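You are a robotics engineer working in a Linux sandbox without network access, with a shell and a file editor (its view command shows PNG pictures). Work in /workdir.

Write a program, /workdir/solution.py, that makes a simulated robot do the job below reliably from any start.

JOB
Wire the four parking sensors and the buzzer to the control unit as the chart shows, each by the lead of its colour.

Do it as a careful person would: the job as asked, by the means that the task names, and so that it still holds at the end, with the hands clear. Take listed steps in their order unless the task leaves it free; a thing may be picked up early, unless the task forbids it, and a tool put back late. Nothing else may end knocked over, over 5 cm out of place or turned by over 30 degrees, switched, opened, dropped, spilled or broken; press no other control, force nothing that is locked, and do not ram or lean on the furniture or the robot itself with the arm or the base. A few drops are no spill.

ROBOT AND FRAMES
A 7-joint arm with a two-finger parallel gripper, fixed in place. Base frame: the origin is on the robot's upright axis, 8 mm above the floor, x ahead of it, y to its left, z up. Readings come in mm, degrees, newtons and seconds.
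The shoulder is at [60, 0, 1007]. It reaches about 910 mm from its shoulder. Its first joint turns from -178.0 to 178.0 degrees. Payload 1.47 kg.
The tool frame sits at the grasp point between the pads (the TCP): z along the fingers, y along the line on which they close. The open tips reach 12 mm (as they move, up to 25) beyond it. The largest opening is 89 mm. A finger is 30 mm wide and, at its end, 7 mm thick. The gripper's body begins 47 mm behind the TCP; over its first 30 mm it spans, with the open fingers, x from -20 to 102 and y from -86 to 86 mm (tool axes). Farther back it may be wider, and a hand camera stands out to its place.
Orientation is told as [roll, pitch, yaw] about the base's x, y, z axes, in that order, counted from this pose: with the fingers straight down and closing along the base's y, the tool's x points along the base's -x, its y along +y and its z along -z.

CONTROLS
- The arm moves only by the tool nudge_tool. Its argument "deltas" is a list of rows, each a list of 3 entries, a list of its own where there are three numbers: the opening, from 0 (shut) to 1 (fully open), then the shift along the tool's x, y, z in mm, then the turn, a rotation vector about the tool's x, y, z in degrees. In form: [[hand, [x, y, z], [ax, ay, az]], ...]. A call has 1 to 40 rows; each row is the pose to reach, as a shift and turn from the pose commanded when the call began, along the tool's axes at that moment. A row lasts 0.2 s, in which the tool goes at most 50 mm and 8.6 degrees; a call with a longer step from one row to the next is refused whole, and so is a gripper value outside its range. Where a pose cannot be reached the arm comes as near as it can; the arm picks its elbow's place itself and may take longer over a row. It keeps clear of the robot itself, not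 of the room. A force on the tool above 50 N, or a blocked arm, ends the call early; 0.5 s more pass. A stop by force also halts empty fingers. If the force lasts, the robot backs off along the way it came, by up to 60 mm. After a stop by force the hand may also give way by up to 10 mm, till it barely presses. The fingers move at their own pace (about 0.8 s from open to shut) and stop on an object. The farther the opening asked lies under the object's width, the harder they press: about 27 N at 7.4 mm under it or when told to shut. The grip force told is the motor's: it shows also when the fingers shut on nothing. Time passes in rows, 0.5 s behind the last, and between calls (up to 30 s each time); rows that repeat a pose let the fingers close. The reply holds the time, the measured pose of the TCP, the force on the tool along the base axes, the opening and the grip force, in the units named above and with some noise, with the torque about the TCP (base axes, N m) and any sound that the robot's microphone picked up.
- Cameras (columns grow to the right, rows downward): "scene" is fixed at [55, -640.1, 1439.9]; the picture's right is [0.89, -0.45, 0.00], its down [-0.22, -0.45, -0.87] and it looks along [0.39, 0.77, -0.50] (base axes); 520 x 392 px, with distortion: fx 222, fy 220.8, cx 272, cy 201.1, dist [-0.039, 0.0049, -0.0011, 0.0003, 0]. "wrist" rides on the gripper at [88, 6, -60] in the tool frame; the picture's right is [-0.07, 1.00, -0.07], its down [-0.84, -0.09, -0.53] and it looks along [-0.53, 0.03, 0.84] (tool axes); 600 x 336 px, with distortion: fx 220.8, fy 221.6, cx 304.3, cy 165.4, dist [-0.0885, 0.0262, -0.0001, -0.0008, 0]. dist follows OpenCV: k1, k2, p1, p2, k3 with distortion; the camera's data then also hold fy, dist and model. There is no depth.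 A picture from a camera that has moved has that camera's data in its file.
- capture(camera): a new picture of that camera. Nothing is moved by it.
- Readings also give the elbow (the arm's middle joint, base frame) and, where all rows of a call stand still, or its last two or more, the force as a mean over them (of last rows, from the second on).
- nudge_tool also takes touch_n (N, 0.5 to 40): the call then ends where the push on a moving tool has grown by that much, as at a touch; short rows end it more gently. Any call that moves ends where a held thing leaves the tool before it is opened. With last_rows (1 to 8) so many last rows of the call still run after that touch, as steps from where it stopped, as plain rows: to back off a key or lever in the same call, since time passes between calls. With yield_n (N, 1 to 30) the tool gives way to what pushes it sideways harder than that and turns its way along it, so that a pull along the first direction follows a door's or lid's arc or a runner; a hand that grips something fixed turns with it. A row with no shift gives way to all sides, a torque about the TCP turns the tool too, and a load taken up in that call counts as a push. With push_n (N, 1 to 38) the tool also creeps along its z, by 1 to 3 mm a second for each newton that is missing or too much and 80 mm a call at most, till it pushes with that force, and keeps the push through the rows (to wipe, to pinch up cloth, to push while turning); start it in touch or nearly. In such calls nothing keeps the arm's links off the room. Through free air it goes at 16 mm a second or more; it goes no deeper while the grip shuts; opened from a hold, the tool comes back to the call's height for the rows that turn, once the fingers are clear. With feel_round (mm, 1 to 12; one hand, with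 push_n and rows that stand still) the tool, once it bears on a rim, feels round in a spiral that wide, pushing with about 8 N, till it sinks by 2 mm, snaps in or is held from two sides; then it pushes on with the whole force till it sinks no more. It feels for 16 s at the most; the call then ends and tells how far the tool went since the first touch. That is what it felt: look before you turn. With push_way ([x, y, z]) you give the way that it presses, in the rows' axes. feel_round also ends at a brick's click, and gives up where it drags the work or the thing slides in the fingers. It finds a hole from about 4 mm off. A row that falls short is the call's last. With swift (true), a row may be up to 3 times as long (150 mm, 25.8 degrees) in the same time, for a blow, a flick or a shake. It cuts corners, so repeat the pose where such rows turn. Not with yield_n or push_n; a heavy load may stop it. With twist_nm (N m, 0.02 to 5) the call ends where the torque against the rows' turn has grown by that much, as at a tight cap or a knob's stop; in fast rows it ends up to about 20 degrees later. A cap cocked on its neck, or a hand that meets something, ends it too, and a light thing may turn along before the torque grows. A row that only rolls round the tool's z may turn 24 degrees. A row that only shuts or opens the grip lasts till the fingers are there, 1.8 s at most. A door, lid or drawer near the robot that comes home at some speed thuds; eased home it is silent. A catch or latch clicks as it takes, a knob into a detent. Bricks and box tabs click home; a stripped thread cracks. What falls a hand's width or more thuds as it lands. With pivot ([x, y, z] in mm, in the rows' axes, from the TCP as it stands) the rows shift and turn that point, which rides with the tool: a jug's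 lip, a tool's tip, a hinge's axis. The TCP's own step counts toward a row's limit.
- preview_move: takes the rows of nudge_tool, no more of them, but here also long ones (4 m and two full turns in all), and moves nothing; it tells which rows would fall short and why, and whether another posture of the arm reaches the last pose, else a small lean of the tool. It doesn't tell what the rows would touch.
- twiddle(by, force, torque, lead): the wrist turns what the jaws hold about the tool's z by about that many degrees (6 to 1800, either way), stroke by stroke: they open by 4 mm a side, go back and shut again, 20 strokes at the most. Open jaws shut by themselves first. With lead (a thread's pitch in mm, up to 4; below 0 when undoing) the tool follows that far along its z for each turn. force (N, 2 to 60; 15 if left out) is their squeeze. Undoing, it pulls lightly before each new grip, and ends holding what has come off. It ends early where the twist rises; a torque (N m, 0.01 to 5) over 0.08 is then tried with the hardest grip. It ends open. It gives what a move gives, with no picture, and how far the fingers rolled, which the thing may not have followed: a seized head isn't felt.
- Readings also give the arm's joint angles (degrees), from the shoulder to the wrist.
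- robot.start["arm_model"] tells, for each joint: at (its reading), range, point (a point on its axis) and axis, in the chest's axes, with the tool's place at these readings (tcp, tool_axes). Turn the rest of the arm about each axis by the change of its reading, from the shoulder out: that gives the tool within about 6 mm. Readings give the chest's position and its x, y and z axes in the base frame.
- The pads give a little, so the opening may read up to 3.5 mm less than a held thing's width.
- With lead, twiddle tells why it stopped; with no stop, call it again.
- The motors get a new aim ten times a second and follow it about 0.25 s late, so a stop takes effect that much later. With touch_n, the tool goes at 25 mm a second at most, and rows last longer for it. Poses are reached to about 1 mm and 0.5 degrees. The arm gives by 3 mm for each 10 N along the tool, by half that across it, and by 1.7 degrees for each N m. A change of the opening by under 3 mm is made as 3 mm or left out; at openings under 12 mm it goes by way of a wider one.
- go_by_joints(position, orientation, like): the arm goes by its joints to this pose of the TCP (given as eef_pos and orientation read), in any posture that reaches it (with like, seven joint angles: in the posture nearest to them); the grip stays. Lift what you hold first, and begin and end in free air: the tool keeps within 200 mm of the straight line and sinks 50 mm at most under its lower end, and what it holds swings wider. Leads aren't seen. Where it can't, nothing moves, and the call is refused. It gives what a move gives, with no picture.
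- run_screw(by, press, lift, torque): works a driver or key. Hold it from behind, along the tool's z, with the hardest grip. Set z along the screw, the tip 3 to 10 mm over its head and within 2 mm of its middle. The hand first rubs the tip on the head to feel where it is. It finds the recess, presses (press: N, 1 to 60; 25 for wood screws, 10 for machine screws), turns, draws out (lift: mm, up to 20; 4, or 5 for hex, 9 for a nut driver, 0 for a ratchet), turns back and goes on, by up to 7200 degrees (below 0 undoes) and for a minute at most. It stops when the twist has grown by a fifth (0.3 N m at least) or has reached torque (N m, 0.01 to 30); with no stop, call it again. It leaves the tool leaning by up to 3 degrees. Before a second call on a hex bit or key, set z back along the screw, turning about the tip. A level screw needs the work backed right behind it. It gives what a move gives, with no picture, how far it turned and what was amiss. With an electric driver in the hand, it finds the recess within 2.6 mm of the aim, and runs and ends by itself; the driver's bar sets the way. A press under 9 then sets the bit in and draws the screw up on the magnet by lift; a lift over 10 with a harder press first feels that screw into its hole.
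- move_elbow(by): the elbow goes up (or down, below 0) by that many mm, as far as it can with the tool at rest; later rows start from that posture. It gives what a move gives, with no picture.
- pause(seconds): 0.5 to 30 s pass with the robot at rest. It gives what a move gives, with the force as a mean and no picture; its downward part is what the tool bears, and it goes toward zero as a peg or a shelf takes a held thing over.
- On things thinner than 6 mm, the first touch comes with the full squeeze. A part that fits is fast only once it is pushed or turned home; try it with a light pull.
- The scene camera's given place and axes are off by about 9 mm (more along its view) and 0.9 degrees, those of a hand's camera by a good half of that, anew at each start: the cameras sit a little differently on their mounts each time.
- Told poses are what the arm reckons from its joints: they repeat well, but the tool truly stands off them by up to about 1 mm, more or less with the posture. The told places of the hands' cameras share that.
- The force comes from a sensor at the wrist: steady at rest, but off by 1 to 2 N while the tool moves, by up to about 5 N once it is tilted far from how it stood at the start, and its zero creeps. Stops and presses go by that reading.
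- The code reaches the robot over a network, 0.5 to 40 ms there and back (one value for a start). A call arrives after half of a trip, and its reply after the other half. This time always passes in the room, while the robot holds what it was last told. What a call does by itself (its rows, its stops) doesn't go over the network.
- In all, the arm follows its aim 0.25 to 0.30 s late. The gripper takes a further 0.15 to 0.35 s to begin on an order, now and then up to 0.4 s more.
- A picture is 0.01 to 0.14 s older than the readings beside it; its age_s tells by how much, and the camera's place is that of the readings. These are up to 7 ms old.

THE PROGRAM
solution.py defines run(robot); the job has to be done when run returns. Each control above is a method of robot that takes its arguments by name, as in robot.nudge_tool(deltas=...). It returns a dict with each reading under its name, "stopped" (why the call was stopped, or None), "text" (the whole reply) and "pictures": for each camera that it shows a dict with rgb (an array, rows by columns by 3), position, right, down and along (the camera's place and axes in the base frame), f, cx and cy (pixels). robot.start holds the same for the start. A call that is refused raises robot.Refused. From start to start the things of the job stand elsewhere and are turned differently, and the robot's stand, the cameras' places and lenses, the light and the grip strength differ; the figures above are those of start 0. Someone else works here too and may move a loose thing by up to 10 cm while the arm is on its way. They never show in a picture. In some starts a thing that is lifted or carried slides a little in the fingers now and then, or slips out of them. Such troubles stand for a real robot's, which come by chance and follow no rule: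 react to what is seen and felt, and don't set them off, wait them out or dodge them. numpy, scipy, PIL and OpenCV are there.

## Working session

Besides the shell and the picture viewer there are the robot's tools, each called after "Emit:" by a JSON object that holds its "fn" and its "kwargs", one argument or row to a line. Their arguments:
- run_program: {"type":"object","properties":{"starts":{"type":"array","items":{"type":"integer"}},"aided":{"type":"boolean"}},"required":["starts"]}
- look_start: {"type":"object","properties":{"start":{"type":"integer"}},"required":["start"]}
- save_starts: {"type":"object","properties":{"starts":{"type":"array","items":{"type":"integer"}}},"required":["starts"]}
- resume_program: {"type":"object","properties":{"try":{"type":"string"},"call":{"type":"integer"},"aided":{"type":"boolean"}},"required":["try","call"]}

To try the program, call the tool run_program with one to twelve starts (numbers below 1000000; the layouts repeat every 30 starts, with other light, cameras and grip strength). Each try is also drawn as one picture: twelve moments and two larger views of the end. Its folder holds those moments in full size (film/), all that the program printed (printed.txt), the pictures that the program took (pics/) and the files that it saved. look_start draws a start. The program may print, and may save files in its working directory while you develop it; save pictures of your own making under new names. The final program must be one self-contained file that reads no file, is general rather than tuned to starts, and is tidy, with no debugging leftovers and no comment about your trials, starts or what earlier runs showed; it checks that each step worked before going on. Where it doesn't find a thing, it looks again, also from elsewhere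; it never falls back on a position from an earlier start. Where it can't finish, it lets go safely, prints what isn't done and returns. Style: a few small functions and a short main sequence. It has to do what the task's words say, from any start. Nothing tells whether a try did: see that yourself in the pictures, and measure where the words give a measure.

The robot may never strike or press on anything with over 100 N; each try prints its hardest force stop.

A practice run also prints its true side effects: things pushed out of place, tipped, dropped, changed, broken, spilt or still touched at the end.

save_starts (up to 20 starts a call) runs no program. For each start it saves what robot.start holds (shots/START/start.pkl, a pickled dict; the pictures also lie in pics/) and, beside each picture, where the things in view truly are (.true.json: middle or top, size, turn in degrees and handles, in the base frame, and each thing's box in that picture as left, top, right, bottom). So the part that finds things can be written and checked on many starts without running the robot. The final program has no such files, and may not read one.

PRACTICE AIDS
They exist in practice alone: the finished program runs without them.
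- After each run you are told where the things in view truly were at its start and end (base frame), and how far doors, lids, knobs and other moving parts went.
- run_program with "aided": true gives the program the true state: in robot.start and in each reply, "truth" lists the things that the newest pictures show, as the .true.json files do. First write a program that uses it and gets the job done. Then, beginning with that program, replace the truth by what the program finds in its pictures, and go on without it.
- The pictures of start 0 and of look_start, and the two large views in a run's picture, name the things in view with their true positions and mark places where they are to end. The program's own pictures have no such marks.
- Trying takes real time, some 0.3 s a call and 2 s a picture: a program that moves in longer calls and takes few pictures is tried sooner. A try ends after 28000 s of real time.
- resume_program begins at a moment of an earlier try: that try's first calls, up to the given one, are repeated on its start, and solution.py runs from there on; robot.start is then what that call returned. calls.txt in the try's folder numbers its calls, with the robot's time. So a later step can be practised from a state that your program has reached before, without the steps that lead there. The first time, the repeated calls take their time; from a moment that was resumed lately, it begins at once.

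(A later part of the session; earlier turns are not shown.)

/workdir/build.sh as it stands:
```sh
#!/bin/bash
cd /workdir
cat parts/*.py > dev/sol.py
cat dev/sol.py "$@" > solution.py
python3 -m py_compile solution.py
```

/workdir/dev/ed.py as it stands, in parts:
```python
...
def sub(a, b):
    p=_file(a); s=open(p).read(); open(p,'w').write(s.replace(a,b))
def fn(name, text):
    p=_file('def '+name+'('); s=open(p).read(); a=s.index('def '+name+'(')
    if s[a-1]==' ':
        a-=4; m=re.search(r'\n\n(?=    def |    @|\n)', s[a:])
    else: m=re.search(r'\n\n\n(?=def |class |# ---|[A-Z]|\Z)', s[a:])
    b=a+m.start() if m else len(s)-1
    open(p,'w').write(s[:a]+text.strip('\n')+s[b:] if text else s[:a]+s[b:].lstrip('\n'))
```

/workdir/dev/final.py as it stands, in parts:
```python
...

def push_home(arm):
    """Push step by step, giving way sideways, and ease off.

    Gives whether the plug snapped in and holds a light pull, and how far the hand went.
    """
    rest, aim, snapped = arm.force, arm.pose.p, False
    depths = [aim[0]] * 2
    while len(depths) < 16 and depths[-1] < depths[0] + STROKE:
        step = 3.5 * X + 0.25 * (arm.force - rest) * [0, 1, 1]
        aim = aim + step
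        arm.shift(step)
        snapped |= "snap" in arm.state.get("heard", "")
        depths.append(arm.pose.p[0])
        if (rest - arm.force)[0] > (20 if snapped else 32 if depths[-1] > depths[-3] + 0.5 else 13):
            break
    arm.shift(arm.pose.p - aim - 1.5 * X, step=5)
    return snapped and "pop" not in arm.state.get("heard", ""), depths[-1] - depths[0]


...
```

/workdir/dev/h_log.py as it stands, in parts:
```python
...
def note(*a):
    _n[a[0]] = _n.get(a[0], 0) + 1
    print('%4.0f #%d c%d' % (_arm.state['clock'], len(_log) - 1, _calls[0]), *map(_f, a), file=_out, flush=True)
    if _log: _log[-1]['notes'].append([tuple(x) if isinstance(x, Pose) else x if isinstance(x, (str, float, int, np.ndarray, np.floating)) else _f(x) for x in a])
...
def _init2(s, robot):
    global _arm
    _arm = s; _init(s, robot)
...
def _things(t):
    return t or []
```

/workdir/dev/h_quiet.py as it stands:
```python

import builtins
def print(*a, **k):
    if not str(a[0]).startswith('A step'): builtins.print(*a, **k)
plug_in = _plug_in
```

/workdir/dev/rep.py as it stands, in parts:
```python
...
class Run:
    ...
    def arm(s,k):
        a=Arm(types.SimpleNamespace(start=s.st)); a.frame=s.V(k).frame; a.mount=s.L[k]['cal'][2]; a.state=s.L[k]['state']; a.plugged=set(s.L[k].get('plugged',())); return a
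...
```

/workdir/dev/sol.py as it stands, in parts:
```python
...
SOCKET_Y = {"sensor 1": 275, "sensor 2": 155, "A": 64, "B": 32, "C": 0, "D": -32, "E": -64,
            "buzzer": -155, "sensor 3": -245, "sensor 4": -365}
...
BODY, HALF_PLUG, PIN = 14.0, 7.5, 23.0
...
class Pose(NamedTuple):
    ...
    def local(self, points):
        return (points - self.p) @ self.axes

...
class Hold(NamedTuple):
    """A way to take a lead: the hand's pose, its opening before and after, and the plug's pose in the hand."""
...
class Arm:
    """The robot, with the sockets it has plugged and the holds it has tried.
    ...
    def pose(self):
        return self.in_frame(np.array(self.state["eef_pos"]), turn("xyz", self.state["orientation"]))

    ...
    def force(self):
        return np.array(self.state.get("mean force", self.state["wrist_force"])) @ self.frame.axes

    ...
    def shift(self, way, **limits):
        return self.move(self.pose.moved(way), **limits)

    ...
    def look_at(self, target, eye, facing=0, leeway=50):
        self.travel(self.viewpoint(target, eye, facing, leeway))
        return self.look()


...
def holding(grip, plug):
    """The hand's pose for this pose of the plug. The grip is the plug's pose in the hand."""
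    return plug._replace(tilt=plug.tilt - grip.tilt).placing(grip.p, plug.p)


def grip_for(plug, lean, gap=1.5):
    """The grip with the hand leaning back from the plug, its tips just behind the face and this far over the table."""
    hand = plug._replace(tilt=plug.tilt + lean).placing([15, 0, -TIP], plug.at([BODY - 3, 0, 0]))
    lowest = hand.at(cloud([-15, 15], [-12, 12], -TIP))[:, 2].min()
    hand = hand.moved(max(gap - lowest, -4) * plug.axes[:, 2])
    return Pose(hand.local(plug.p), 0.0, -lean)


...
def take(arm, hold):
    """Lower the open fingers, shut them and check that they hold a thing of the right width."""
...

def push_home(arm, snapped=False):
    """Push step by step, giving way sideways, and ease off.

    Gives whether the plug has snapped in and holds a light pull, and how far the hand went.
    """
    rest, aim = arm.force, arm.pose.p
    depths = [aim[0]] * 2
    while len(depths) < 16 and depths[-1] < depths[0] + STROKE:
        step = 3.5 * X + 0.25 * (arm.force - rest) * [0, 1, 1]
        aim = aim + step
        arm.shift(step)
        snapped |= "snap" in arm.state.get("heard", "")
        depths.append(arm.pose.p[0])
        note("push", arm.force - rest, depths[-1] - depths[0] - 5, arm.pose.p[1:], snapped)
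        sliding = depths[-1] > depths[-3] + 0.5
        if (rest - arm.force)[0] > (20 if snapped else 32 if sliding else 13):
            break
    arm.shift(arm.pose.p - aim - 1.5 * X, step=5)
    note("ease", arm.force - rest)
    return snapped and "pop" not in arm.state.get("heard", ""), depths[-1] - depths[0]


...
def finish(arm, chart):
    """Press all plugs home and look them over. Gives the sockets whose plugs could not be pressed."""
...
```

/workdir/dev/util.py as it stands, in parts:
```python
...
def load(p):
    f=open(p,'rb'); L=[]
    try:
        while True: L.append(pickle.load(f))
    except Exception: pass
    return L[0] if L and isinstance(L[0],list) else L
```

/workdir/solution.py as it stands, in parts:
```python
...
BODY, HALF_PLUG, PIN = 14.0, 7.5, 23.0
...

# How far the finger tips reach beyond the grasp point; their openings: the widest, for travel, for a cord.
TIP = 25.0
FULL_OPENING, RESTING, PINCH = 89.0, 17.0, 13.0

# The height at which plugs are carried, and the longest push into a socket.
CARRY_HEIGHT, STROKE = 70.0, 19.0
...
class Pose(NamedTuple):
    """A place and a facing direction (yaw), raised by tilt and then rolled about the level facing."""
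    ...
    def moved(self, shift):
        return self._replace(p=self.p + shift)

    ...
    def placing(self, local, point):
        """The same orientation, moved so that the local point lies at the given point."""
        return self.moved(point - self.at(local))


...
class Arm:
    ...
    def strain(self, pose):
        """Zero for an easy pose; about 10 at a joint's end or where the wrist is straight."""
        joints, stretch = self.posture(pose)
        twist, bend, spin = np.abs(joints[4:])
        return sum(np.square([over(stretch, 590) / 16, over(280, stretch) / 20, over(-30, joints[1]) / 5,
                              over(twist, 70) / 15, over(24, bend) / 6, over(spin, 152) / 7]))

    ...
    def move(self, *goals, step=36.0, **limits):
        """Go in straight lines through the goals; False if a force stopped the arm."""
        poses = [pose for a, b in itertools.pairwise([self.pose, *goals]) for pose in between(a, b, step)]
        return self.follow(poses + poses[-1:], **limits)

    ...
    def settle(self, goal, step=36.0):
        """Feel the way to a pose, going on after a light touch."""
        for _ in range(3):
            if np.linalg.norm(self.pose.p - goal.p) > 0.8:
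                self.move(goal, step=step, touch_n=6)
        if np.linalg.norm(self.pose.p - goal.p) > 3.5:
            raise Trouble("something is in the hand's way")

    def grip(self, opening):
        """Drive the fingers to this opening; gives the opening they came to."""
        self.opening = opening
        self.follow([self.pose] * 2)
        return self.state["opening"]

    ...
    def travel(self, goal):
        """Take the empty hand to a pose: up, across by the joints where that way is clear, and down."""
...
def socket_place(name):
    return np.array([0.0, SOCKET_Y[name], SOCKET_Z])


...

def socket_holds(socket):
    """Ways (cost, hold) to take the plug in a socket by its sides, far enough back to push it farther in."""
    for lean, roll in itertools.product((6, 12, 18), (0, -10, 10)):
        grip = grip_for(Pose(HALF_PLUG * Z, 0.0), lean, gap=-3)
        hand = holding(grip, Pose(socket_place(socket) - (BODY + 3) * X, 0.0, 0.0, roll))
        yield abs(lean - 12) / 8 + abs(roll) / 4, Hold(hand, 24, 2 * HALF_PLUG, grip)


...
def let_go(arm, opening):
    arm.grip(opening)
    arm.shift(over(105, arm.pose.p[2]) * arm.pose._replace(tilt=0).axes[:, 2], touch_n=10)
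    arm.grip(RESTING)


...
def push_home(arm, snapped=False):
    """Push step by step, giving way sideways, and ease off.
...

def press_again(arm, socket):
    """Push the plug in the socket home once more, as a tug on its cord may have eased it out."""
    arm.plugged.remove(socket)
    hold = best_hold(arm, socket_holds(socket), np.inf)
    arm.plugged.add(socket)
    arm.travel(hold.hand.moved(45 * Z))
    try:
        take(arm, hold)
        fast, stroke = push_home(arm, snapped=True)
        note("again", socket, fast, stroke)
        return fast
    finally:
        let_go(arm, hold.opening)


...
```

View /workdir/v/a.png

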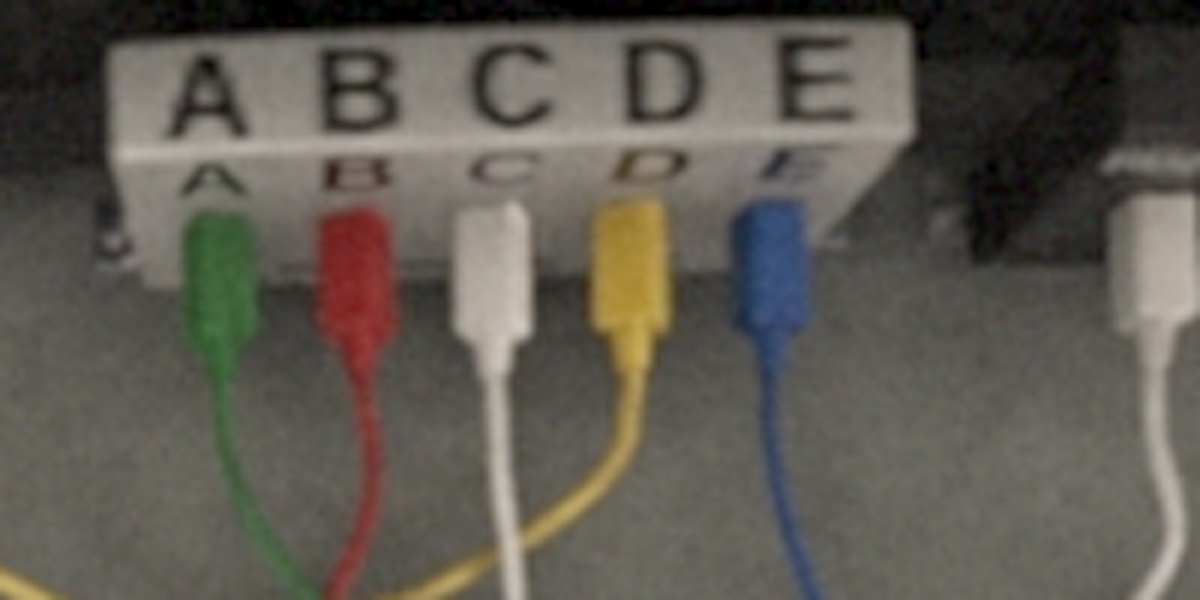

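```bash
cd /workdir/dev; cat ed.py mkfinal.py t43.py; python3 - <<'E'
from ed import *
fn('socket_holds','''def behind_plug(arm, socket):
    """The easiest pose with the finger tips a little behind the plug in the socket."""
    tips = socket_place(socket) - 3 * BODY * X
    hands = (Pose(tips, 0.0, lean, roll).placing([15, 0, -TIP], tips) for lean in (4, 10, 16) for roll in (0, -10, 10))
    return min(hands, key=lambda hand: arm.strain(hand) + abs(hand.roll) / 8)
''')
fn('press_again','''def press_again(arm, socket):
    """With the fingers astride its cord, push the plug home once more: a tug may have eased it out."""
    hand = behind_plug(arm, socket)
    arm.travel(hand.moved(45 * Z))
    arm.grip(ASTRIDE)
    try:
        arm.settle(hand)
        fast, stroke = push_home(arm, snapped=True)
        note("again", socket, fast, stroke)
        arm.move(hand)
        return fast and stroke < STROKE
    finally:
        let_go(arm, RESTING)
''')
sub('''# How far the finger tips reach beyond the grasp point; their openings: the widest, for travel, for a cord.
TIP = 25.0
FULL_OPENING, RESTING, PINCH = 89.0, 17.0, 13.0
''','''# How far the finger tips reach beyond the grasp point.
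TIP = 25.0

# The fingers' openings: the widest, for travel, to take a cord, to push on a plug's back.
FULL_OPENING, RESTING, PINCH, ASTRIDE = 89.0, 17.0, 13.0, 9.0
''')
E
cd ..; ./build.sh dev/h_log.py dev/h_quiet.py; grep -n "def behind_plug" -A8 solution.py; grep -n "c54[0-9] \|c53[0-9] " runs/026_start144/moves.txt | cut -c1-120; sed -n 268,278p runs/026_start144/log.txt | cut -c1-150; ls dev/h_*
```

```text
import re, glob
def _file(key):
    fs=[f for f in glob.glob('/workdir/parts/*.py') if key in open(f).read()]; assert len(fs)==1, (key, fs); return fs[0]
def sub(a, b):
    p=_file(a); s=open(p).read(); open(p,'w').write(s.replace(a,b))
def fn(name, text):
    p=_file('def '+name+'('); s=open(p).read(); a=s.index('def '+name+'(')
    if s[a-1]==' ':
        a-=4; m=re.search(r'\n\n(?=    def |    @|\n)', s[a:])
    else: m=re.search(r'\n\n\n(?=def |class |# ---|[A-Z]|\Z)', s[a:])
    b=a+m.start() if m else len(s)-1
    open(p,'w').write(s[:a]+text.strip('\n')+s[b:] if text else s[:a]+s[b:].lstrip('\n'))
import re,glob,ast
s=''.join(open(f).read() for f in sorted(glob.glob('/workdir/parts/*.py')))
s=re.sub(r'(?m)^ *note\(.*\n','',s)
for a,b in [(' as refusal:',':'),('        fast, stroke = push_home(arm, snapped=True)\n        return fast\n','        return push_home(arm, snapped=True)[0]\n'),('    cost, way = plan_carry(arm, plug, hold.grip, socket)\n','    _, way = plan_carry(arm, plug, hold.grip, socket)\n')]:
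    assert a in s; s=s.replace(a,b)
s=re.sub(r'\n{4,}','\n\n\n',s).rstrip()+'\n'
open('/workdir/dev/final.py','w').write(s)
t=ast.parse(s)
for i,l in enumerate(s.split('\n'),1):
    if len(l)>120 or l!=l.rstrip(): print('long',i,len(l))
names=[n.id for n in ast.walk(t) if isinstance(n,ast.Name) and isinstance(n.ctx,ast.Load)]+[n.attr for n in ast.walk(t) if isinstance(n,ast.Attribute)]
for n in ast.walk(t):
    if isinstance(n,ast.FunctionDef):
        if n.name not in names: print('unused def',n.name)
        ld={m.id for m in ast.walk(n) if isinstance(m,ast.Name) and isinstance(m.ctx,ast.Load)}
        for m in ast.walk(n):
            v=m.id if isinstance(m,ast.Name) else m.arg if isinstance(m,ast.arg) else None
            if v and v not in ld and v!='_': print('unused',n.name,v)
        if n.end_lineno-n.lineno>22: print('big',n.name,n.end_lineno-n.lineno)
    if isinstance(n,ast.alias) and (n.asname or n.name) not in names: print('unused import',n.name)
for n in t.body:
    if isinstance(n,ast.Assign):
        for m in ast.walk(n.targets[0]):
            if isinstance(m,ast.Name) and m.id not in names: print('unused const',m.id)
print(s.count('\n'),'lines')
from rep import *
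for d in sorted(glob.glob('/workdir/runs/'+sys.argv[1])):
    name=d.split('/')[-1]; R=Run(name); out={}
    for k in (len(R.L)-2,len(R.L)-1):
        v=R.V(k)
        for t in R.L[k]['truth']:
            if 'plug' in t['name']:
                p=v.frame.local(np.array(t['centre']))
                if p[2]>35: out[min(SOCKET_Y,key=lambda s:abs(SOCKET_Y[s]-p[1]))]=p[0]
    y=np.array([SOCKET_Y[s] for s in out]); x=np.array(list(out.values())); r=x-np.polyval(np.polyfit(y,x,1),y)
    print(name[:3]+'/'+name[9:],'%.1f %.1f %s'%(np.median(x),r.min(),list(out)[r.argmin()][-1]),end=' | ')
850:def behind_plug(arm, socket):
851-    """The easiest pose with the finger tips a little behind the plug in the socket."""
852-    tips = socket_place(socket) - 3 * BODY * X
853-    hands = (Pose(tips, 0.0, lean, roll).placing([15, 0, -TIP], tips) for lean in (4, 10, 16) for roll in (0, -10, 10))
854-    return min(hands, key=lambda hand: arm.strain(hand) + abs(hand.roll) / 8)
855-
856-
857-def best_hold(arm, holds, limit):
858-    """The cheapest hold, counting the arm's trouble with it and similar holds tried before. None above the limit."""
438:c530 nudge 2 908 <[-34.3 -155.7 68.5] [0.0 6.0 -0.2]> [0.2 -0.5 -0.2] 15.1 [ 30  29 -14 107  14  40 149]   
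439:c531 nudge 2 909 <[-33.8 -154.8 68.3] [0.0 6.0 -0.2]> [0.1 -0.6 -0.3] 15.1 [ 30  29 -14 107  14  40 149]   
440:c532 nudge 2 910 <[-31.1 -154.4 68.0] [0.0 6.0 -0.2]> [0.2 -0.7 -0.3] 15.1 [ 30  29 -14 106  14  41 149]   
441:c533 nudge 2 911 <[-28.1 -154.9 67.7] [0.0 5.9 -0.2]> [-1.3 -1.1 -0.4] 15.1 [ 30  30 -14 105  14  41 149]   
442:c534 nudge 2 912 <[-26.5 -155.0 67.0] [0.0 5.7 -0.1]> [-4.7 -0.4 0.4] 15.1 [ 30  30 -14 104  14  42 149]   
443:c535 nudge 2 913 <[-26.1 -154.8 67.2] [-0.0 5.2 0.0]> [-11.7 0.7 3.4] 15.1 [ 30  31 -14 104  14  42 150]   
444:c536 nudge 2 914 <[-23.6 -154.9 67.6] [-0.0 5.0 0.1]> [-16.0 1.7 4.6] 15.1 [ 30  31 -14 103  14  43 150]   
445:c537 nudge 2 915 <[-22.9 -154.7 67.7] [-0.1 4.7 0.1]> [-19.6 1.3 5.0] 15.1 [ 30  31 -14 102  13  44 150]   
446:c538 nudge 2 916 <[-18.9 -154.9 67.7] [-0.1 4.7 0.1]> [-18.6 0.5 3.1] 15.1 [ 30  32 -14 101  14  44 150] snap  
447:c539 nudge 2 917 <[-18.8 -154.9 67.7] [-0.1 4.5 0.2]> [-24.9 1.7 4.6] 15.1 [ 30  32 -14 101  14  44 150]   
448:c540 nudge 5 918 <[-19.5 -154.7 67.1] [0.0 6.2 -0.3]> [2.5 -1.7 0.0] 15.1 [ 30  31 -14 103  14  41 150]   
449:c541 nudge 2 920 <[-20.5 -155.0 66.7] [0.0 6.2 -0.3]> [0.1 -0.7 -0.3] 22.9 [ 30  31 -14 104  14  41 149]   
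450:c542 nudge 3 922 <[-21.2 -154.3 105.0] [0.0 6.2 -0.3]> [0.1 -0.6 -0.4] 22.9 [ 31  27 -15 102  12  46 151]   
451:c543 nudge 2 923 <[-21.1 -154.2 105.0] [0.0 6.2 -0.3]> [0.1 -0.6 -0.4] 16.7 [ 31  27 -15 102  12  46 151]   
452:c544 nudge 2 924 <[-35.0 -154.4 110.2] [0.0 6.2 -0.3]> [0.1 -0.6 -0.4] 16.7 [ 31  24 -16 106  12  45 150]   
453:c545 nudge 3 925 <[-59.6 -155.3 160.4] [0.0 6.2 -0.3]> [0.1 -0.7 -0.1] 16.7 [ 32  16 -17 108   9  50 151]   
454:c546 nudge 3 926 <[-84.7 -155.2 210.2] [0.0 6.2 -0.3]> [0.1 -0.5 -0.2] 16.7 [ 32   9 -18 110   6  56 152]   
455:c547 go_by 0 933 <[-84.9 275.4 210.5] [-0.0 12.2 0.1]> [0.1 -0.6 -0.3] 16.7 [  58    6    7  115   -8   49 -149]   
456:c548 nudge 5 935 <[-26.4 274.2 106.9] [0.0 12.0 -0.1]> [0.1 -0.5 -0.2] 16.7 [  61   23    1  109   -9   37 -151]   
457:c549 nudge 2 936 <[-26.3 274.0 106.8] [0.0 12.0 -0.1]> [0.1 -0.6 -0.2] 23.9 [  60   23    1  109   -9   37 -151]   
 914 #91 c536 push [-16.0 2.3 4.9] 5.18 [-154.9 67.6] False
 915 #91 c537 push [-19.7 1.9 5.3] 5.87 [-154.7 67.7] False
 916 #91 c538 push [-18.7 1.1 3.4] 9.95 [-154.9 67.7] True
 917 #91 c539 push [-24.9 2.3 4.9] 10.02 [-154.9 67.7] True
 918 #91 c540 ease [2.5 -1.1 0.3]
 923 #91 c543 hold 0.00 (<[-25.9 275.0 62.3] [0.0 12.0 0.0]> 24 15.00) [5.1 0.0 -18.8]
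 942 #91 c553 push [-8.6 -1.6 3.5] -4.94 [275.2 62.8] True
 943 #91 c554 push [-14.4 -1.4 4.9] -4.72 [275.2 63.0] True
 944 #91 c555 push [-22.0 -2.6 6.5] -4.59 [275.3 63.1] True
 945 #91 c556 ease [1.8 1.5 0.1]
 945 #91 c556 again sensor 1 True 0.41
dev/h_log.py
dev/h_probe.py
dev/h_pull.py
dev/h_quiet.py
dev/h_res.py
dev/h_survey.py
```

```bash
cd /workdir; cat dev/h_res.py dev/h_pull.py; sed -n 538,548p runs/026_start144/calls.txt | cut -c1-150; wc -l runs/026_start144/calls.txt; for s in 123 130 133; do grep -n "again sensor 1" -B7 runs/026_start$s/log.txt | grep hold | cut -c1-60; done
```

```text
import sys; sys.path.insert(0, '/workdir/dev')
def _first(n):
    f = open('/workdir/runs/018_start8/log.pkl', 'rb'); e = pickle.load(f)
    return e[:n] if isinstance(e, list) else [e] + [pickle.load(f) for _ in range(n - 1)]
_L = _first(16); _run2 = run
def survey(arm):
    arm.frame, arm.mount = Pose(*_L[-1]['cal'][:2]), _L[-1]['cal'][2]
    chart = dict(red={'sensor 1', 'B'}, yellow={'sensor 2', 'D'}, green={'sensor 3', 'A'}, blue={'sensor 4', 'E'}, white={'buzzer', 'C'})
    check_sockets(arm, chart); return chart
def _init3(s, robot):
    robot.start = _L[0]['start']; _init2(s, robot); s.state = robot.pause(seconds=0.5)
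Arm.__init__ = _init3
MOST_GOES = 5

def _where(arm, socket):
    arm.look()
    ts = [(arm.frame.local(np.array(t['centre'])) - socket_place(socket) + 14 * X, t) for t in _things(arm.robot.truth) if 'plug' in t['name']]
    p, t = min(ts, key=lambda a: np.linalg.norm(a[0]))
    note('where', socket, p, 90 - t['tilt'])
    return np.linalg.norm(p) < 12
def _run(robot):
    arm, goes = Arm(robot), defaultdict(list)
    arm.grip(RESTING); chart = survey(arm)
    while len(arm.plugged) < 3:
        attempt(work_on, arm, chart, goes); attempt(free_hand, arm)
    for socket in sorted(arm.plugged):
        for d in (0, 1.5, 3, 5, 6.5):
            hold = cheapest(socket_holds(socket))[1]
            arm.travel(hold.hand.moved(45 * Z))
            if d:
                take(arm, hold); x0 = arm.pose.p[0]
                for _ in range(20):
                    if arm.pose.p[0] < x0 - d: break
                    arm.shift(-1.0 * X)
                    note('pull', arm.force[0], arm.pose.p[0] - x0, arm.state.get('heard', ''))
                arm.shift(0.15 * arm.force[0] * X)
                let_go(arm, 23)
            if not _where(arm, socket): break
            for _ in range(3):
                ok = attempt(press_again, arm, socket); _where(arm, socket)
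                if ok: break
538 915.9 s nudge_tool
539 916.8 s nudge_tool
540 918.3 s nudge_tool
541 919.7 s nudge_tool
542 921.9 s nudge_tool
543 923.3 s nudge_tool
544 924.2 s nudge_tool
545 925.4 s nudge_tool
546 926.5 s nudge_tool
547 933.2 s go_by_joints
548 934.7 s nudge_tool
719 runs/026_start144/calls.txt
299-1006 #98 c588 hold 0.00 (<[-25.9 275.0 62.3] [0.0 12.0 0
254- 844 #83 c494 hold 2.50 (<[-25.9 278.0 62.1] [0.0 12.0 -
292- 993 #95 c570 hold 0.00 (<[-25.9 275.0 62.3] [0.0 12.0 0
```

```bash
cd /workdir; cat > dev/h_fin.py <<'E'

def _all(name):
    f = open('/workdir/runs/%s/log.pkl' % name, 'rb'); out = []
    try:
        while True: e = pickle.load(f); e.pop('pic', None); out.append(e)
    except EOFError: return out
_L = _all('026_start144')
def _init3(s, robot):
    robot.start = _L[0]['start']; _init2(s, robot); s.state = robot.pause(seconds=0.5)
Arm.__init__ = _init3
def _depths(arm):
    out = {}
    for aim in (100, -200):
        arm.look_at([-60, aim, 0], [-200, aim, 380], 180)
        for t in _things(arm.robot.truth):
            if 'plug' in t['name']:
                p = arm.frame.local(np.array(t['centre'])); out[min(SOCKET_Y, key=lambda s: abs(SOCKET_Y[s] - p[1]))] = round(p[0] + 14, 1)
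    print({k[-1]: float(out[k]) for k in SOCKET_Y if k in out})
def _run(robot):
    arm = Arm(robot); arm.opening = RESTING
    arm.frame, arm.mount = Pose(*_L[-1]['cal'][:2]), _L[-1]['cal'][2]
    chart = dict(red={'sensor 1', 'B'}, yellow={'sensor 2', 'D'}, green={'sensor 3', 'A'}, blue={'sensor 4', 'E'}, white={'buzzer', 'C'})
    arm.plugged = set(SOCKET_Y)
    for socket in ('sensor 2', 'E', 'buzzer', 'sensor 4'):
        grip = grip_for(Pose(HALF_PLUG * Z, 0.0), 6, gap=0)
        hold = Hold(holding(grip, Pose(socket_place(socket) - (BODY + 3) * X, 0.0)), 24, 15, grip)
        arm.travel(hold.hand.moved(45 * Z)); take(arm, hold); x0 = arm.pose.p[0]
        for _ in range(20):
            if arm.pose.p[0] < x0 - 2.2: break
            arm.shift(-1.0 * X)
        arm.shift(0.15 * arm.force[0] * X); let_go(arm, 23)
    _depths(arm)
    print(finish(arm, chart), arm.unplugged)
    _depths(arm)
E
./build.sh dev/h_log.py dev/h_quiet.py dev/h_fin.py
```

```text
(no output)
```

Emit:
{"fn": "resume_program", "kwargs": {
  "try": "026_start144",
  "call": 543,
  "aided": true
}}

```text
start 144: the program ran to its end; ended at 1272 s after 268 calls; force stops 0; side effects: none; picture: runs/027_start144/film.png
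truly, at the start (base frame, mm): red lead middle [408.0, 307.0, 753.0]; red plug middle [476.0, 166.0, 756.0], turned -142.0 degrees; red plug middle [550.0, 214.0, 756.0], turned -155.0 degrees; yellow lead middle [340.0, 441.0, 751.0]; yellow plug middle [450.0, 302.0, 756.0], turned 134.0 degrees; yellow plug middle [466.0, 403.0, 756.0], turned -18.0 degrees; green lead middle [727.0, 45.0, 751.0]; green plug middle [618.0, 116.0, 756.0], turned -10.0 degrees; green plug middle [614.0, 169.0, 756.0], turned 24.0 degrees; blue lead middle [508.0, -85.0, 750.0]; blue plug middle [481.0, 75.0, 756.0], turned -17.0 degrees; blue plug middle [539.0, 66.0, 756.0], turned -13.0 degrees; white lead middle [179.0, 328.0, 751.0]; white plug middle [332.0, 198.0, 756.0], turned -159.0 degrees; white plug middle [278.0, 309.0, 756.0], turned -47.0 degrees
truly, at the end (base frame, mm): red lead middle [353.0, 357.0, 763.0]; red plug middle [359.0, 525.0, 793.0], turned -158.0 degrees; red plug middle [511.0, 336.0, 793.0], turned 134.0 degrees; yellow lead middle [390.0, 306.0, 764.0]; yellow plug middle [551.0, 286.0, 793.0], turned 131.0 degrees; yellow plug middle [432.0, 429.0, 792.0], turned 141.0 degrees; green lead middle [500.0, 166.0, 763.0]; green plug middle [685.0, 120.0, 793.0], turned 86.0 degrees; green plug middle [491.0, 360.0, 793.0], turned 125.0 degrees; blue lead middle [561.0, 57.0, 762.0]; blue plug middle [570.0, 260.0, 792.0], turned 111.0 degrees; blue plug middle [759.0, 25.0, 792.0], turned 36.0 degrees; white lead middle [470.0, 167.0, 773.0]; white plug middle [626.0, 188.0, 792.0], turned -136.0 degrees; white plug middle [531.0, 311.0, 793.0], turned 132.0 degrees
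{'1': 0.9, '2': -2.7, 'A': -0.2, 'B': 0.3, 'C': 0.1, 'D': -0.0, 'E': -1.6, 'r': -3.3, '3': -0.2, '4': -3.1}
[] []
{'1': 0.9, '2': -2.7, 'A': -0.2, 'B': 0.3, 'C': 0.1, 'D': -0.0, 'E': -1.6, 'r': -3.3, '3': -0.2, '4': -2.3}
clock 1271 {} 1161 s 3 cpu 147 MB
```

```bash
cd /workdir; cut -c1-110 runs/027_start144/log.txt | head -120
```

```text
1053 #1 c94 push [-0.1 -0.0 0.1] -1.77 [275.4 67.3] True
1054 #1 c95 push [-0.3 -0.0 0.1] 1.92 [275.6 67.4] True
1055 #1 c96 push [-0.2 0.0 0.0] 5.03 [275.1 67.4] True
1056 #1 c97 push [-0.4 0.0 0.3] 8.98 [275.4 67.2] True
1057 #1 c98 push [-7.5 -1.4 2.9] 9.45 [275.6 66.9] True
1058 #1 c99 push [-13.1 -1.9 3.9] 9.84 [275.3 66.9] True
1059 #1 c100 push [-17.7 -1.9 4.6] 10.12 [275.4 67.0] True
1060 #1 c101 push [-25.8 -2.6 6.8] 10.40 [275.4 67.1] True
1061 #1 c102 ease [-0.4 0.1 0.0]
1061 #1 c102 again sensor 1 True 15.40
1072 #1 c110 push [-0.3 -0.0 0.1] -1.27 [159.0 66.9] True
1073 #1 c111 push [-0.1 -0.2 0.1] 2.62 [158.6 66.6] True
1074 #1 c112 push [-0.5 -0.1 0.0] 5.87 [158.8 66.7] True
1075 #1 c113 push [-7.1 -0.5 1.5] 6.43 [158.8 65.8] True
1076 #1 c114 push [-12.5 -0.0 2.6] 6.67 [158.6 64.9] True
1077 #1 c115 push [-18.5 -0.3 3.2] 7.07 [158.8 64.0] True
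1078 #1 c116 push [-25.5 -0.5 3.5] 7.43 [158.8 63.7] True
1079 #1 c117 ease [-1.8 -0.1 0.9]
1079 #1 c117 again sensor 2 True 12.43
1095 #1 c128 push [-0.5 -0.3 -0.3] -1.73 [68.3 64.2] True
1096 #1 c129 push [-0.3 -0.2 -0.1] 2.39 [67.7 64.6] True
1097 #1 c130 push [-0.2 -0.1 -0.2] 5.64 [67.9 64.6] True
1098 #1 c131 push [-0.2 -0.9 -0.2] 8.26 [67.9 64.6] True
1098 #1 c132 push [-8.4 -0.2 2.9] 9.37 [68.2 64.6] True
1099 #1 c133 push [-13.8 0.4 4.4] 9.57 [68.3 64.6] True
1100 #1 c134 push [-21.0 0.1 6.6] 9.78 [68.4 64.6] True
1102 #1 c135 ease [-0.1 -1.2 -0.3]
1102 #1 c135 again A True 14.78
1121 #1 c145 push [-0.1 0.1 -0.2] -1.80 [28.8 65.1] True
1122 #1 c146 push [-0.1 0.1 0.0] 1.78 [29.3 64.8] True
1123 #1 c147 push [-0.1 0.3 0.0] 5.04 [28.7 65.1] True
1124 #1 c148 push [-0.9 0.3 0.0] 8.81 [28.7 65.1] True
1124 #1 c149 push [-6.2 0.1 1.1] 9.26 [29.1 63.8] True
1125 #1 c150 push [-12.2 -0.0 4.3] 9.48 [29.1 63.8] True
1126 #1 c151 push [-19.5 -0.2 6.4] 9.70 [29.0 64.0] True
1127 #1 c152 push [-26.1 -0.4 6.6] 10.10 [28.6 64.3] True
1129 #1 c153 ease [0.1 0.6 0.2]
1129 #1 c153 again B True 15.10
1141 #1 c162 push [0.1 -0.1 -0.2] -1.31 [-3.6 64.6] True
1142 #1 c163 push [0.2 -0.1 -0.2] 2.31 [-3.6 64.8] True
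1143 #1 c164 push [0.0 -0.1 -0.3] 6.25 [-3.1 64.5] True
1144 #1 c165 push [-0.5 0.0 -0.3] 9.35 [-3.6 64.5] True
1144 #1 c166 push [-7.8 0.1 2.9] 9.79 [-3.7 64.5] True
1146 #1 c167 push [-15.4 0.1 5.1] 10.24 [-3.9 64.6] True
1146 #1 c168 push [-19.5 -0.2 5.6] 10.40 [-4.0 64.6] True
1147 #1 c169 push [-26.6 -0.4 7.2] 10.62 [-4.1 64.8] True
1149 #1 c170 ease [-1.7 0.2 -0.4]
1149 #1 c170 again C True 15.62
1162 #1 c180 push [0.0 0.0 0.2] -1.68 [-36.3 66.8] True
1163 #1 c181 push [0.0 0.0 0.2] 2.14 [-36.1 66.8] True
1164 #1 c182 push [-0.2 0.3 0.2] 6.41 [-36.2 67.2] True
1165 #1 c183 push [-1.8 0.5 1.0] 9.02 [-36.0 67.2] True
1166 #1 c184 push [-8.3 0.2 3.3] 9.46 [-36.1 67.2] True
1166 #1 c185 push [-15.6 0.5 5.8] 9.69 [-36.2 67.2] True
1168 #1 c186 push [-21.5 -0.2 7.2] 9.91 [-36.3 67.3] True
1169 #1 c187 ease [-1.2 0.4 0.0]
1169 #1 c187 again D True 14.91
1181 #1 c196 push [-0.1 -0.0 -0.1] -1.17 [-67.7 67.0] True
1182 #1 c197 push [-0.1 -0.0 0.0] 2.32 [-68.5 66.9] True
1183 #1 c198 push [-0.1 -0.2 0.2] 5.93 [-67.7 66.8] True
1184 #1 c199 push [-4.4 -0.0 0.7] 7.38 [-68.0 66.1] True
1185 #1 c200 push [-9.6 0.7 1.8] 7.74 [-68.0 65.7] True
1186 #1 c201 push [-16.5 1.2 3.0] 8.10 [-68.0 64.7] True
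1186 #1 c202 push [-23.4 1.3 4.1] 8.38 [-68.0 64.2] True
1188 #1 c203 ease [-1.6 0.0 0.8]
1188 #1 c203 again E True 13.38
1202 #1 c212 push [-0.5 -0.3 0.0] -1.14 [-154.1 67.1] True
1202 #1 c213 push [-0.2 -0.1 -0.1] 1.90 [-154.7 67.2] True
1204 #1 c214 push [-0.3 -0.1 -0.1] 5.86 [-154.4 67.2] True
1204 #1 c215 push [-5.9 0.2 0.6] 6.31 [-154.6 66.1] True
1205 #1 c216 push [-11.0 0.8 2.3] 6.73 [-155.2 65.5] True
1206 #1 c217 push [-17.5 1.6 3.5] 6.79 [-155.1 64.6] True
1207 #1 c218 push [-22.2 1.3 3.7] 7.07 [-155.1 64.3] True
1208 #1 c219 ease [0.1 0.8 1.6]
1208 #1 c219 again buzzer True 12.07
1220 #1 c227 push [0.0 0.0 -0.2] -2.06 [-244.7 69.3] True
1221 #1 c228 push [-0.1 -0.1 -0.1] 1.62 [-244.6 69.5] True
1222 #1 c229 push [-0.1 -0.1 -0.2] 5.85 [-244.9 69.4] True
1223 #1 c230 push [-0.5 0.5 -0.2] 8.51 [-245.1 69.4] True
1224 #1 c231 push [-6.3 2.0 2.5] 9.35 [-245.0 69.6] True
1225 #1 c232 push [-13.0 3.0 4.8] 9.57 [-245.1 69.6] True
1226 #1 c233 push [-18.5 3.2 5.3] 9.71 [-245.1 69.7] True
1226 #1 c234 push [-24.1 4.2 5.5] 9.86 [-245.2 69.9] True
1228 #1 c235 ease [0.1 0.3 0.0]
1228 #1 c235 again sensor 3 True 14.86
1241 #1 c244 push [-0.0 0.1 0.1] -1.14 [-364.6 69.3] True
1242 #1 c245 push [-0.1 -0.1 0.0] 2.21 [-364.7 69.0] True
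1243 #1 c246 push [-0.1 -0.1 0.0] 5.12 [-364.7 69.0] True
1244 #1 c247 push [-5.5 1.3 0.8] 6.16 [-365.8 68.5] True
1244 #1 c248 push [-9.6 1.7 2.1] 6.32 [-365.9 68.3] True
1245 #1 c249 push [-15.8 3.7 2.6] 6.66 [-366.4 68.1] True
1246 #1 c250 push [-21.4 4.3 3.3] 6.98 [-366.8 67.9] True
1248 #1 c251 ease [0.6 1.1 0.5]
1248 #1 c251 again sensor 4 True 11.98
1261 #3 c262 seated 
```

```bash
cd /workdir; grep -v " go_by\| pause" runs/027_start144/moves.txt | cut -c1-90 | sed -n 8,36p; grep "where\|again\|TROUBLE" runs/025_start130/log.txt | cut -c1-100 | head -40
```

```text
c10 nudge 2 942 <[-23.7 155.1 64.3] [0.2 6.5 -0.1]> [0.1 -0.8 -0.1] 16.7 [  41   25   10  
c11 nudge 2 943 <[-23.7 155.1 64.3] [0.2 6.6 -0.1]> [3.1 -0.8 -0.1] 16.7 [  41   25   10  
c12 nudge 2 944 <[-23.7 155.1 64.3] [0.2 6.6 -0.1]> [3.1 -0.8 -0.2] 16.7 [  41   25   10  
c13 nudge 2 945 <[-23.8 155.1 64.2] [0.2 6.7 -0.1]> [6.3 -0.8 -0.1] 16.7 [  41   25   10  
c14 nudge 2 946 <[-23.8 155.1 64.2] [0.3 6.8 0.0]> [8.2 -0.1 -0.2] 16.7 [  40   25   10  1
c15 nudge 2 947 <[-23.8 155.1 64.1] [0.3 7.0 0.0]> [11.5 0.2 -0.2] 16.7 [  40   25   10  1
c16 nudge 2 948 <[-24.0 155.0 64.0] [0.3 7.1 0.0]> [14.8 0.2 -0.9] 16.7 [  40   25   10  1
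c17 nudge 2 949 <[-24.0 155.0 64.0] [0.3 7.1 0.0]> [14.8 0.2 -0.9] 16.7 [  40   25   10  1
c18 nudge 2 950 <[-25.1 155.2 64.0] [0.3 7.1 0.0]> [15.9 0.0 -1.3] 16.7 [  40   25   10  1
c19 nudge 2 951 <[-25.8 155.1 64.0] [0.3 7.1 0.0]> [15.6 1.0 -1.3] 16.7 [  40   24   10  1
c20 nudge 2 952 <[-27.1 155.3 64.2] [0.3 7.1 0.0]> [16.0 0.2 -1.0] 16.7 [  40   24   10  1
c21 nudge 2 953 <[-27.1 155.3 64.3] [0.2 6.9 -0.1]> [9.9 -0.7 -0.1] 16.7 [  40   24   10  
c22 nudge 2 954 <[-27.1 155.3 64.3] [0.2 6.9 -0.1]> [0.2 -0.5 -0.1] 22.3 [  40   24   10  
c23 nudge 3 957 <[-30.8 154.5 105.0] [0.2 6.3 0.0]> [0.1 -0.6 -0.2] 22.3 [  39   20   11  
c24 nudge 2 958 <[-30.8 154.6 105.1] [0.2 6.3 0.0]> [0.2 -0.7 -0.3] 16.4 [  39   20   11  
c25 nudge 2 959 <[-34.4 155.1 110.2] [0.2 6.3 0.0]> [0.2 -0.5 -0.3] 16.4 [  39   19   11  
c26 nudge 3 960 <[-60.9 155.8 159.6] [0.2 6.3 0.0]> [-0.0 -0.4 -0.3] 16.4 [  38   10   13 
c28 nudge 3 969 <[-23.1 -63.5 109.6] [0.0 6.0 -0.1]> [0.1 -0.6 -0.1] 16.4 [ 27  21  -1 110
c29 nudge 2 970 <[-23.2 -63.7 109.5] [0.0 6.0 -0.1]> [0.2 -0.5 -0.3] 23.6 [ 27  21  -1 110
c30 nudge 2 972 <[-23.9 -64.0 82.2] [0.0 6.0 -0.1]> [0.3 -0.6 -0.2] 23.6 [ 28  24  -1 111 
c31 nudge 5 973 <[-23.6 -64.2 64.3] [0.0 6.0 -0.1]> [0.3 -1.2 0.0] 23.2 [ 28  26  -1 112  
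c32 nudge 2 975 <[-23.7 -63.7 64.2] [0.1 5.7 0.4]> [-0.5 0.9 -0.2] 16.0 [ 27  26  -1 111  
c33 nudge 2 976 <[-23.8 -63.7 64.2] [0.2 5.8 0.4]> [2.2 1.2 -0.2] 16.0 [ 27  26  -1 111   
c34 nudge 2 977 <[-23.8 -63.7 64.2] [0.2 5.8 0.4]> [2.2 1.2 -0.1] 16.0 [ 27  26  -1 111   
c35 nudge 2 978 <[-23.8 -63.7 64.1] [0.1 6.0 0.4]> [5.5 0.7 -0.1] 16.0 [ 27  26  -1 112   
c36 nudge 2 979 <[-23.8 -63.7 64.0] [0.1 6.1 0.3]> [8.9 0.1 -0.3] 16.0 [ 27  26  -1 112   
c37 nudge 2 980 <[-24.1 -63.6 64.2] [0.2 6.2 0.3]> [10.7 0.4 -0.2] 16.0 [ 27  26  -1 112  
c38 nudge 2 980 <[-24.8 -63.6 64.1] [0.1 6.2 0.3]> [12.4 0.0 -0.2] 16.0 [ 27  25  -1 112  
c39 nudge 2 981 <[-25.5 -63.6 64.1] [0.1 6.3 0.3]> [12.6 -0.0 -0.2] 16.0 [ 27  25  -1 112 
 250 #30 c151 where sensor 1 [0.3 -0.5 -0.7] 0
 268 #30 c166 again sensor 1 False 4.20
 273 #31 c171 where sensor 1 [0.3 -0.5 -1.7] -2
 292 #31 c187 again sensor 1 False 9.60
 297 #32 c192 where sensor 1 [0.3 -0.5 -1.7] -2
 315 #32 c207 again sensor 1 False 6.80
 320 #33 c212 where sensor 1 [0.3 -0.5 -1.7] -2
 346 #34 c234 where sensor 1 [-0.7 -0.5 0.3] 3
 363 #34 c248 again sensor 1 False 4.39
 368 #35 c253 where sensor 1 [0.3 -0.5 -0.7] -2
 389 #35 c270 again sensor 1 False 7.78
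 395 #36 c275 where sensor 1 [0.3 -0.5 -1.7] -2
 415 #36 c291 again sensor 1 False 7.31
 420 #37 c296 where sensor 1 [0.3 -0.5 -1.7] -2
 449 #38 c322 where sensor 1 [-1.7 -0.6 0.3] 3
 468 #38 c338 again sensor 1 False 9.62
 473 #39 c343 where sensor 1 [0.3 -0.5 -1.7] -2
 495 #39 c361 again sensor 1 False 10.20
 499 #40 c366 where sensor 1 [0.3 -0.5 -1.7] -2
 501 #40 c367 TROUBLE stopped in row 3: the held thing left the tool; the commanded pose is now the 
 501 #41 c369 where sensor 1 [0.3 -0.5 -1.7] -2
 532 #42 c397 where sensor 1 [-1.7 -0.6 0.3] 4
 551 #42 c413 again sensor 1 False 9.50
 556 #43 c418 where sensor 1 [0.3 -0.5 -1.7] -2
 557 #43 c419 TROUBLE stopped in row 3: the held thing left the tool; the commanded pose is now the 
 557 #44 c421 where sensor 1 [0.3 -0.5 -1.7] -2
 575 #44 c435 again sensor 1 False 6.59
 581 #45 c440 where sensor 1 [0.3 -0.5 -1.7] -2
 611 #46 c468 where sensor 1 [10.9 -43.1 -32.7] 30
 614 #47 c472 where sensor 2 [0.8 -0.6 -0.7] -1
 634 #47 c488 again sensor 2 False 8.70
 639 #48 c493 where sensor 2 [0.8 -0.6 -1.7] -3
 659 #48 c510 again sensor 2 False 7.01
 664 #49 c515 where sensor 2 [0.8 -0.6 -1.7] -3
 682 #49 c530 again sensor 2 False 7.58
 686 #50 c535 where sensor 2 [0.8 -0.6 -1.7] -2
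 711 #51 c557 where sensor 2 [-1.2 -0.6 -0.7] 0
 730 #51 c572 again sensor 2 False 7.40
 736 #52 c577 where sensor 2 [0.8 -0.6 -1.7] -2
 754 #52 c592 again sensor 2 False 7.09
```

```bash
cd /workdir; python3 - <<'E'
import glob,re,numpy as np
out=[]
for f in sorted(glob.glob('runs/02[0-36]_start*/log.txt')):
    pk=[];cur=0;done=False
    for l in open(f):
        m=re.search(r'push \[(\S+) (\S+) (\S+)\].* (True|False)',l)
        if m:
            if m[4]=='False': cur=max(cur,-float(m[1]))
            elif cur and not done: pk.append(cur); done=True
        elif 'ease' in l: cur=0;done=False
    if pk: out.append((np.median(pk),max(pk),f[5:-8]))
out.sort()
print([(round(float(a)),round(b)) for a,b,c in out]); print(out[-4:])
E
grep "where\|again" runs/025_start133/log.txt | cut -c1-80 | head -20;  grep -A12 "c397 where" runs/025_start130/log.txt | cut -c1-100
```

```text
[(11, 17), (11, 22), (11, 17), (12, 17), (12, 21), (12, 18), (12, 21), (12, 19), (12, 21), (13, 17), (13, 22), (13, 19), (13, 19), (14, 35), (14, 22), (14, 21), (14, 21), (14, 18), (14, 22), (15, 20), (15, 22), (15, 19), (15, 22), (15, 20), (15, 23), (16, 22), (16, 20), (16, 20), (16, 21), (16, 22), (17, 19), (17, 20), (17, 20), (17, 21), (18, 21), (18, 21), (18, 36), (18, 22), (20, 22)]
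[(np.float64(17.799999999999997), 20.8, '021_start23'), (np.float64(17.85), 35.7, '020_start8'), (np.float64(18.0), 22.2, '023_start73'), (np.float64(19.6), 22.4, '022_start21')]
 281 #32 c172 where sensor 1 [-0.3 -0.2 -0.6] 1
 310 #33 c195 where sensor 1 [-0.3 -0.2 -1.6] -2
 337 #34 c217 where sensor 1 [-0.3 -0.2 -1.6] -3
 355 #34 c231 again sensor 1 False 1.11
 360 #35 c236 where sensor 1 [-0.3 -0.2 -1.6] -2
 384 #36 c257 where sensor 1 [-1.3 -0.1 -1.6] -3
 404 #36 c273 again sensor 1 False 2.49
 409 #37 c278 where sensor 1 [-0.3 -0.2 -1.6] -3
 425 #37 c291 again sensor 1 False 0.90
 430 #38 c296 where sensor 1 [-0.3 -0.2 -1.6] -2
 457 #39 c320 where sensor 1 [-4.4 -0.9 -37.6] 0
 461 #40 c324 where sensor 2 [0.2 -0.4 -0.6] 0
 480 #40 c339 again sensor 2 False 2.81
 485 #41 c344 where sensor 2 [0.2 -0.4 -1.6] -2
 506 #41 c361 again sensor 2 False 2.41
 511 #42 c366 where sensor 2 [0.2 -0.4 -1.6] -2
 527 #42 c379 again sensor 2 False 1.01
 532 #43 c384 where sensor 2 [0.2 -0.4 -1.6] -2
 558 #44 c407 where sensor 2 [-1.8 -0.3 -1.6] -2
 576 #44 c421 again sensor 2 False 2.82
 532 #42 c397 where sensor 1 [-1.7 -0.6 0.3] 4
 532 #42 c397 hold 2.50 (<[-27.9 278.7 66.2] [0.0 12.0 -10.0]> 24 15.00) [4.2 0.0 -22.9]
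 543 #42 c405 push [-8.3 -1.4 3.7] -4.80 [278.4 66.6] False
 544 #42 c406 push [-15.7 -2.2 5.3] -4.60 [278.5 66.8] False
 545 #42 c407 push [-18.2 -1.1 4.4] -2.30 [278.5 66.5] False
 546 #42 c408 push [-23.2 -1.4 5.1] -1.80 [278.5 66.1] False
 547 #42 c409 push [-27.6 -1.2 4.5] -1.00 [278.5 65.6] False
 548 #42 c410 push [-30.3 -1.0 2.9] 0.59 [278.7 65.1] False
 548 #42 c411 push [-29.3 -1.0 0.8] 4.40 [278.4 64.7] False
 549 #42 c412 push [-37.8 -2.0 4.2] 4.50 [278.5 64.8] False
 551 #42 c413 ease [-1.6 -1.1 -0.1]
 551 #42 c413 again sensor 1 False 9.50
 556 #43 c418 where sensor 1 [0.3 -0.5 -1.7] -2
```

```bash
cd /workdir/dev; python3 - <<'E'
from ed import *
fn('press_again','''def push_level(arm):
    """Push firmly, making up for the arm's sag so that the plug does not cock. Gives whether the push was met."""
    rest, start = arm.force, arm.pose.p
    for _ in range(14):
        push = (rest - arm.force)[0]
        note("push", arm.force - rest, arm.pose.p - start)
        if push > 27 or arm.pose.p[0] > start[0] + STROKE:
            break
        arm.shift(3 * X + (start - arm.pose.p + 0.8 * Z) * [0, 1, 1] * (push > 3))
    arm.shift((rest - arm.force) * [-0.5, -0.25, -0.5] + (start - arm.pose.p) * X, step=8)
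    return push > 27


def press_again(arm, socket):
    """With the fingers astride its cord, push the plug home once more: a tug may have eased it out."""
    hand = behind_plug(arm, socket)
    arm.travel(hand.moved(45 * Z))
    arm.grip(ASTRIDE)
    try:
        arm.settle(hand)
        note("again", socket)
        return push_level(arm)
    finally:
        let_go(arm, RESTING)
''')
sub('def push_home(arm, snapped=False):','def push_home(arm):')
sub('    rest, aim = arm.force, arm.pose.p\n','    rest, aim, snapped = arm.force, arm.pose.p, False\n')
E
cd ..; ./build.sh dev/h_log.py dev/h_quiet.py dev/h_fin.py; grep -n "pause" runs/027_start144/moves.txt | cut -c1-50; grep -n capture runs/027_start144/calls.txt | tail -4
```

```text
1:c1 pause 0 924 <[622.6 186.1 852.8] [39.0 6.2 -0
86:c86 pause 0 1040 <[-190.3 152.9 288.8] [119.9 -
88:c89 pause 0 1046 <[-223.1 -194.6 277.0] [-179.9
256:c258 pause 0 1260 <[-191.6 -153.2 331.3] [-180
258:c261 pause 0 1262 <[-191.8 61.7 331.1] [179.9 
260:c264 pause 0 1266 <[-190.4 153.0 288.5] [120.0
262:c267 pause 0 1272 <[-223.4 -194.8 276.7] [180.
802:802 1259.5 s capture
805:805 1262.3 s capture
808:808 1266.5 s capture
811:811 1272.2 s capture
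```

```bash
cd /workdir/dev; python3 - <<'E'
from ed import *
fn('push_level','''def push_level(arm):
    """Push firmly, making up for the arm's sag so that the plug does not cock. Gives whether the push was met."""
    rest, start, asked, push = arm.force, arm.pose.p, np.zeros(3), 0.0
    while push < 27 and asked[0] < 45 and arm.pose.p[0] < start[0] + STROKE:
        step = 3 * X + (start - arm.pose.p + 0.8 * Z) * [0, 1, 1] * (push > 3)
        arm.shift(step)
        asked, push = asked + step, (rest - arm.force)[0]
        note("push", arm.force - rest, arm.pose.p - start)
    arm.shift(-asked, step=8)
    return push >= 27
''')
E
sed -i "s/for socket in ('sensor 2', 'E', 'buzzer', 'sensor 4'):/for socket in _PULL:/; s/^_L = _all.*/&; _PULL = ()/" h_fin.py
cd ..; ./build.sh dev/h_log.py dev/h_quiet.py dev/h_fin.py; sed -n 630,634p runs/027_start144/calls.txt
```

```text
630 1040.3 s capture
631 1044.9 s go_by_joints
632 1045.9 s pause
633 1046.0 s capture
634 1048.1 s go_by_joints
```

Emit:
{"fn": "resume_program", "kwargs": {
  "try": "027_start144",
  "call": 633,
  "aided": true
}}

```text
start 144: the program ran to its end; ended at 1307 s after 207 calls; force stops 0; side effects: none; picture: runs/028_start144/film.png
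truly, at the start (base frame, mm): red lead middle [408.0, 307.0, 753.0]; red plug middle [476.0, 166.0, 756.0], turned -142.0 degrees; red plug middle [550.0, 214.0, 756.0], turned -155.0 degrees; yellow lead middle [340.0, 441.0, 751.0]; yellow plug middle [450.0, 302.0, 756.0], turned 134.0 degrees; yellow plug middle [466.0, 403.0, 756.0], turned -18.0 degrees; green lead middle [727.0, 45.0, 751.0]; green plug middle [618.0, 116.0, 756.0], turned -10.0 degrees; green plug middle [614.0, 169.0, 756.0], turned 24.0 degrees; blue lead middle [508.0, -85.0, 750.0]; blue plug middle [481.0, 75.0, 756.0], turned -17.0 degrees; blue plug middle [539.0, 66.0, 756.0], turned -13.0 degrees; white lead middle [179.0, 328.0, 751.0]; white plug middle [332.0, 198.0, 756.0], turned -159.0 degrees; white plug middle [278.0, 309.0, 756.0], turned -47.0 degrees
truly, at the end (base frame, mm): red lead middle [353.0, 356.0, 764.0]; red plug middle [359.0, 524.0, 793.0], turned -144.0 degrees; red plug middle [511.0, 336.0, 793.0], turned 129.0 degrees; yellow lead middle [390.0, 307.0, 765.0]; yellow plug middle [552.0, 286.0, 793.0], turned 129.0 degrees; yellow plug middle [434.0, 431.0, 793.0], turned 130.0 degrees; green lead middle [500.0, 165.0, 764.0]; green plug middle [685.0, 120.0, 793.0], turned 127.0 degrees; green plug middle [492.0, 360.0, 793.0], turned 129.0 degrees; blue lead middle [561.0, 59.0, 763.0]; blue plug middle [572.0, 261.0, 793.0], turned 128.0 degrees; blue plug middle [760.0, 27.0, 793.0], turned 4.0 degrees; white lead middle [472.0, 167.0, 774.0]; white plug middle [629.0, 190.0, 793.0], turned -12.0 degrees; white plug middle [532.0, 311.0, 793.0], turned 132.0 degrees
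{'1': 0.9, '2': -2.7, 'A': -0.2, 'B': 0.3, 'C': 0.1, 'D': -0.0, 'E': -1.6, 'r': -3.3, '3': -0.2, '4': -3.1}
[] []
{'1': 0.3, '2': 0.1, 'A': 0.6, 'B': 0.3, 'C': 0.9, 'D': 0.7, 'E': 0.6, 'r': 0.3, '3': -0.2, '4': -0.3}
clock 1306 {} 354 s 2 cpu 149 MB
```

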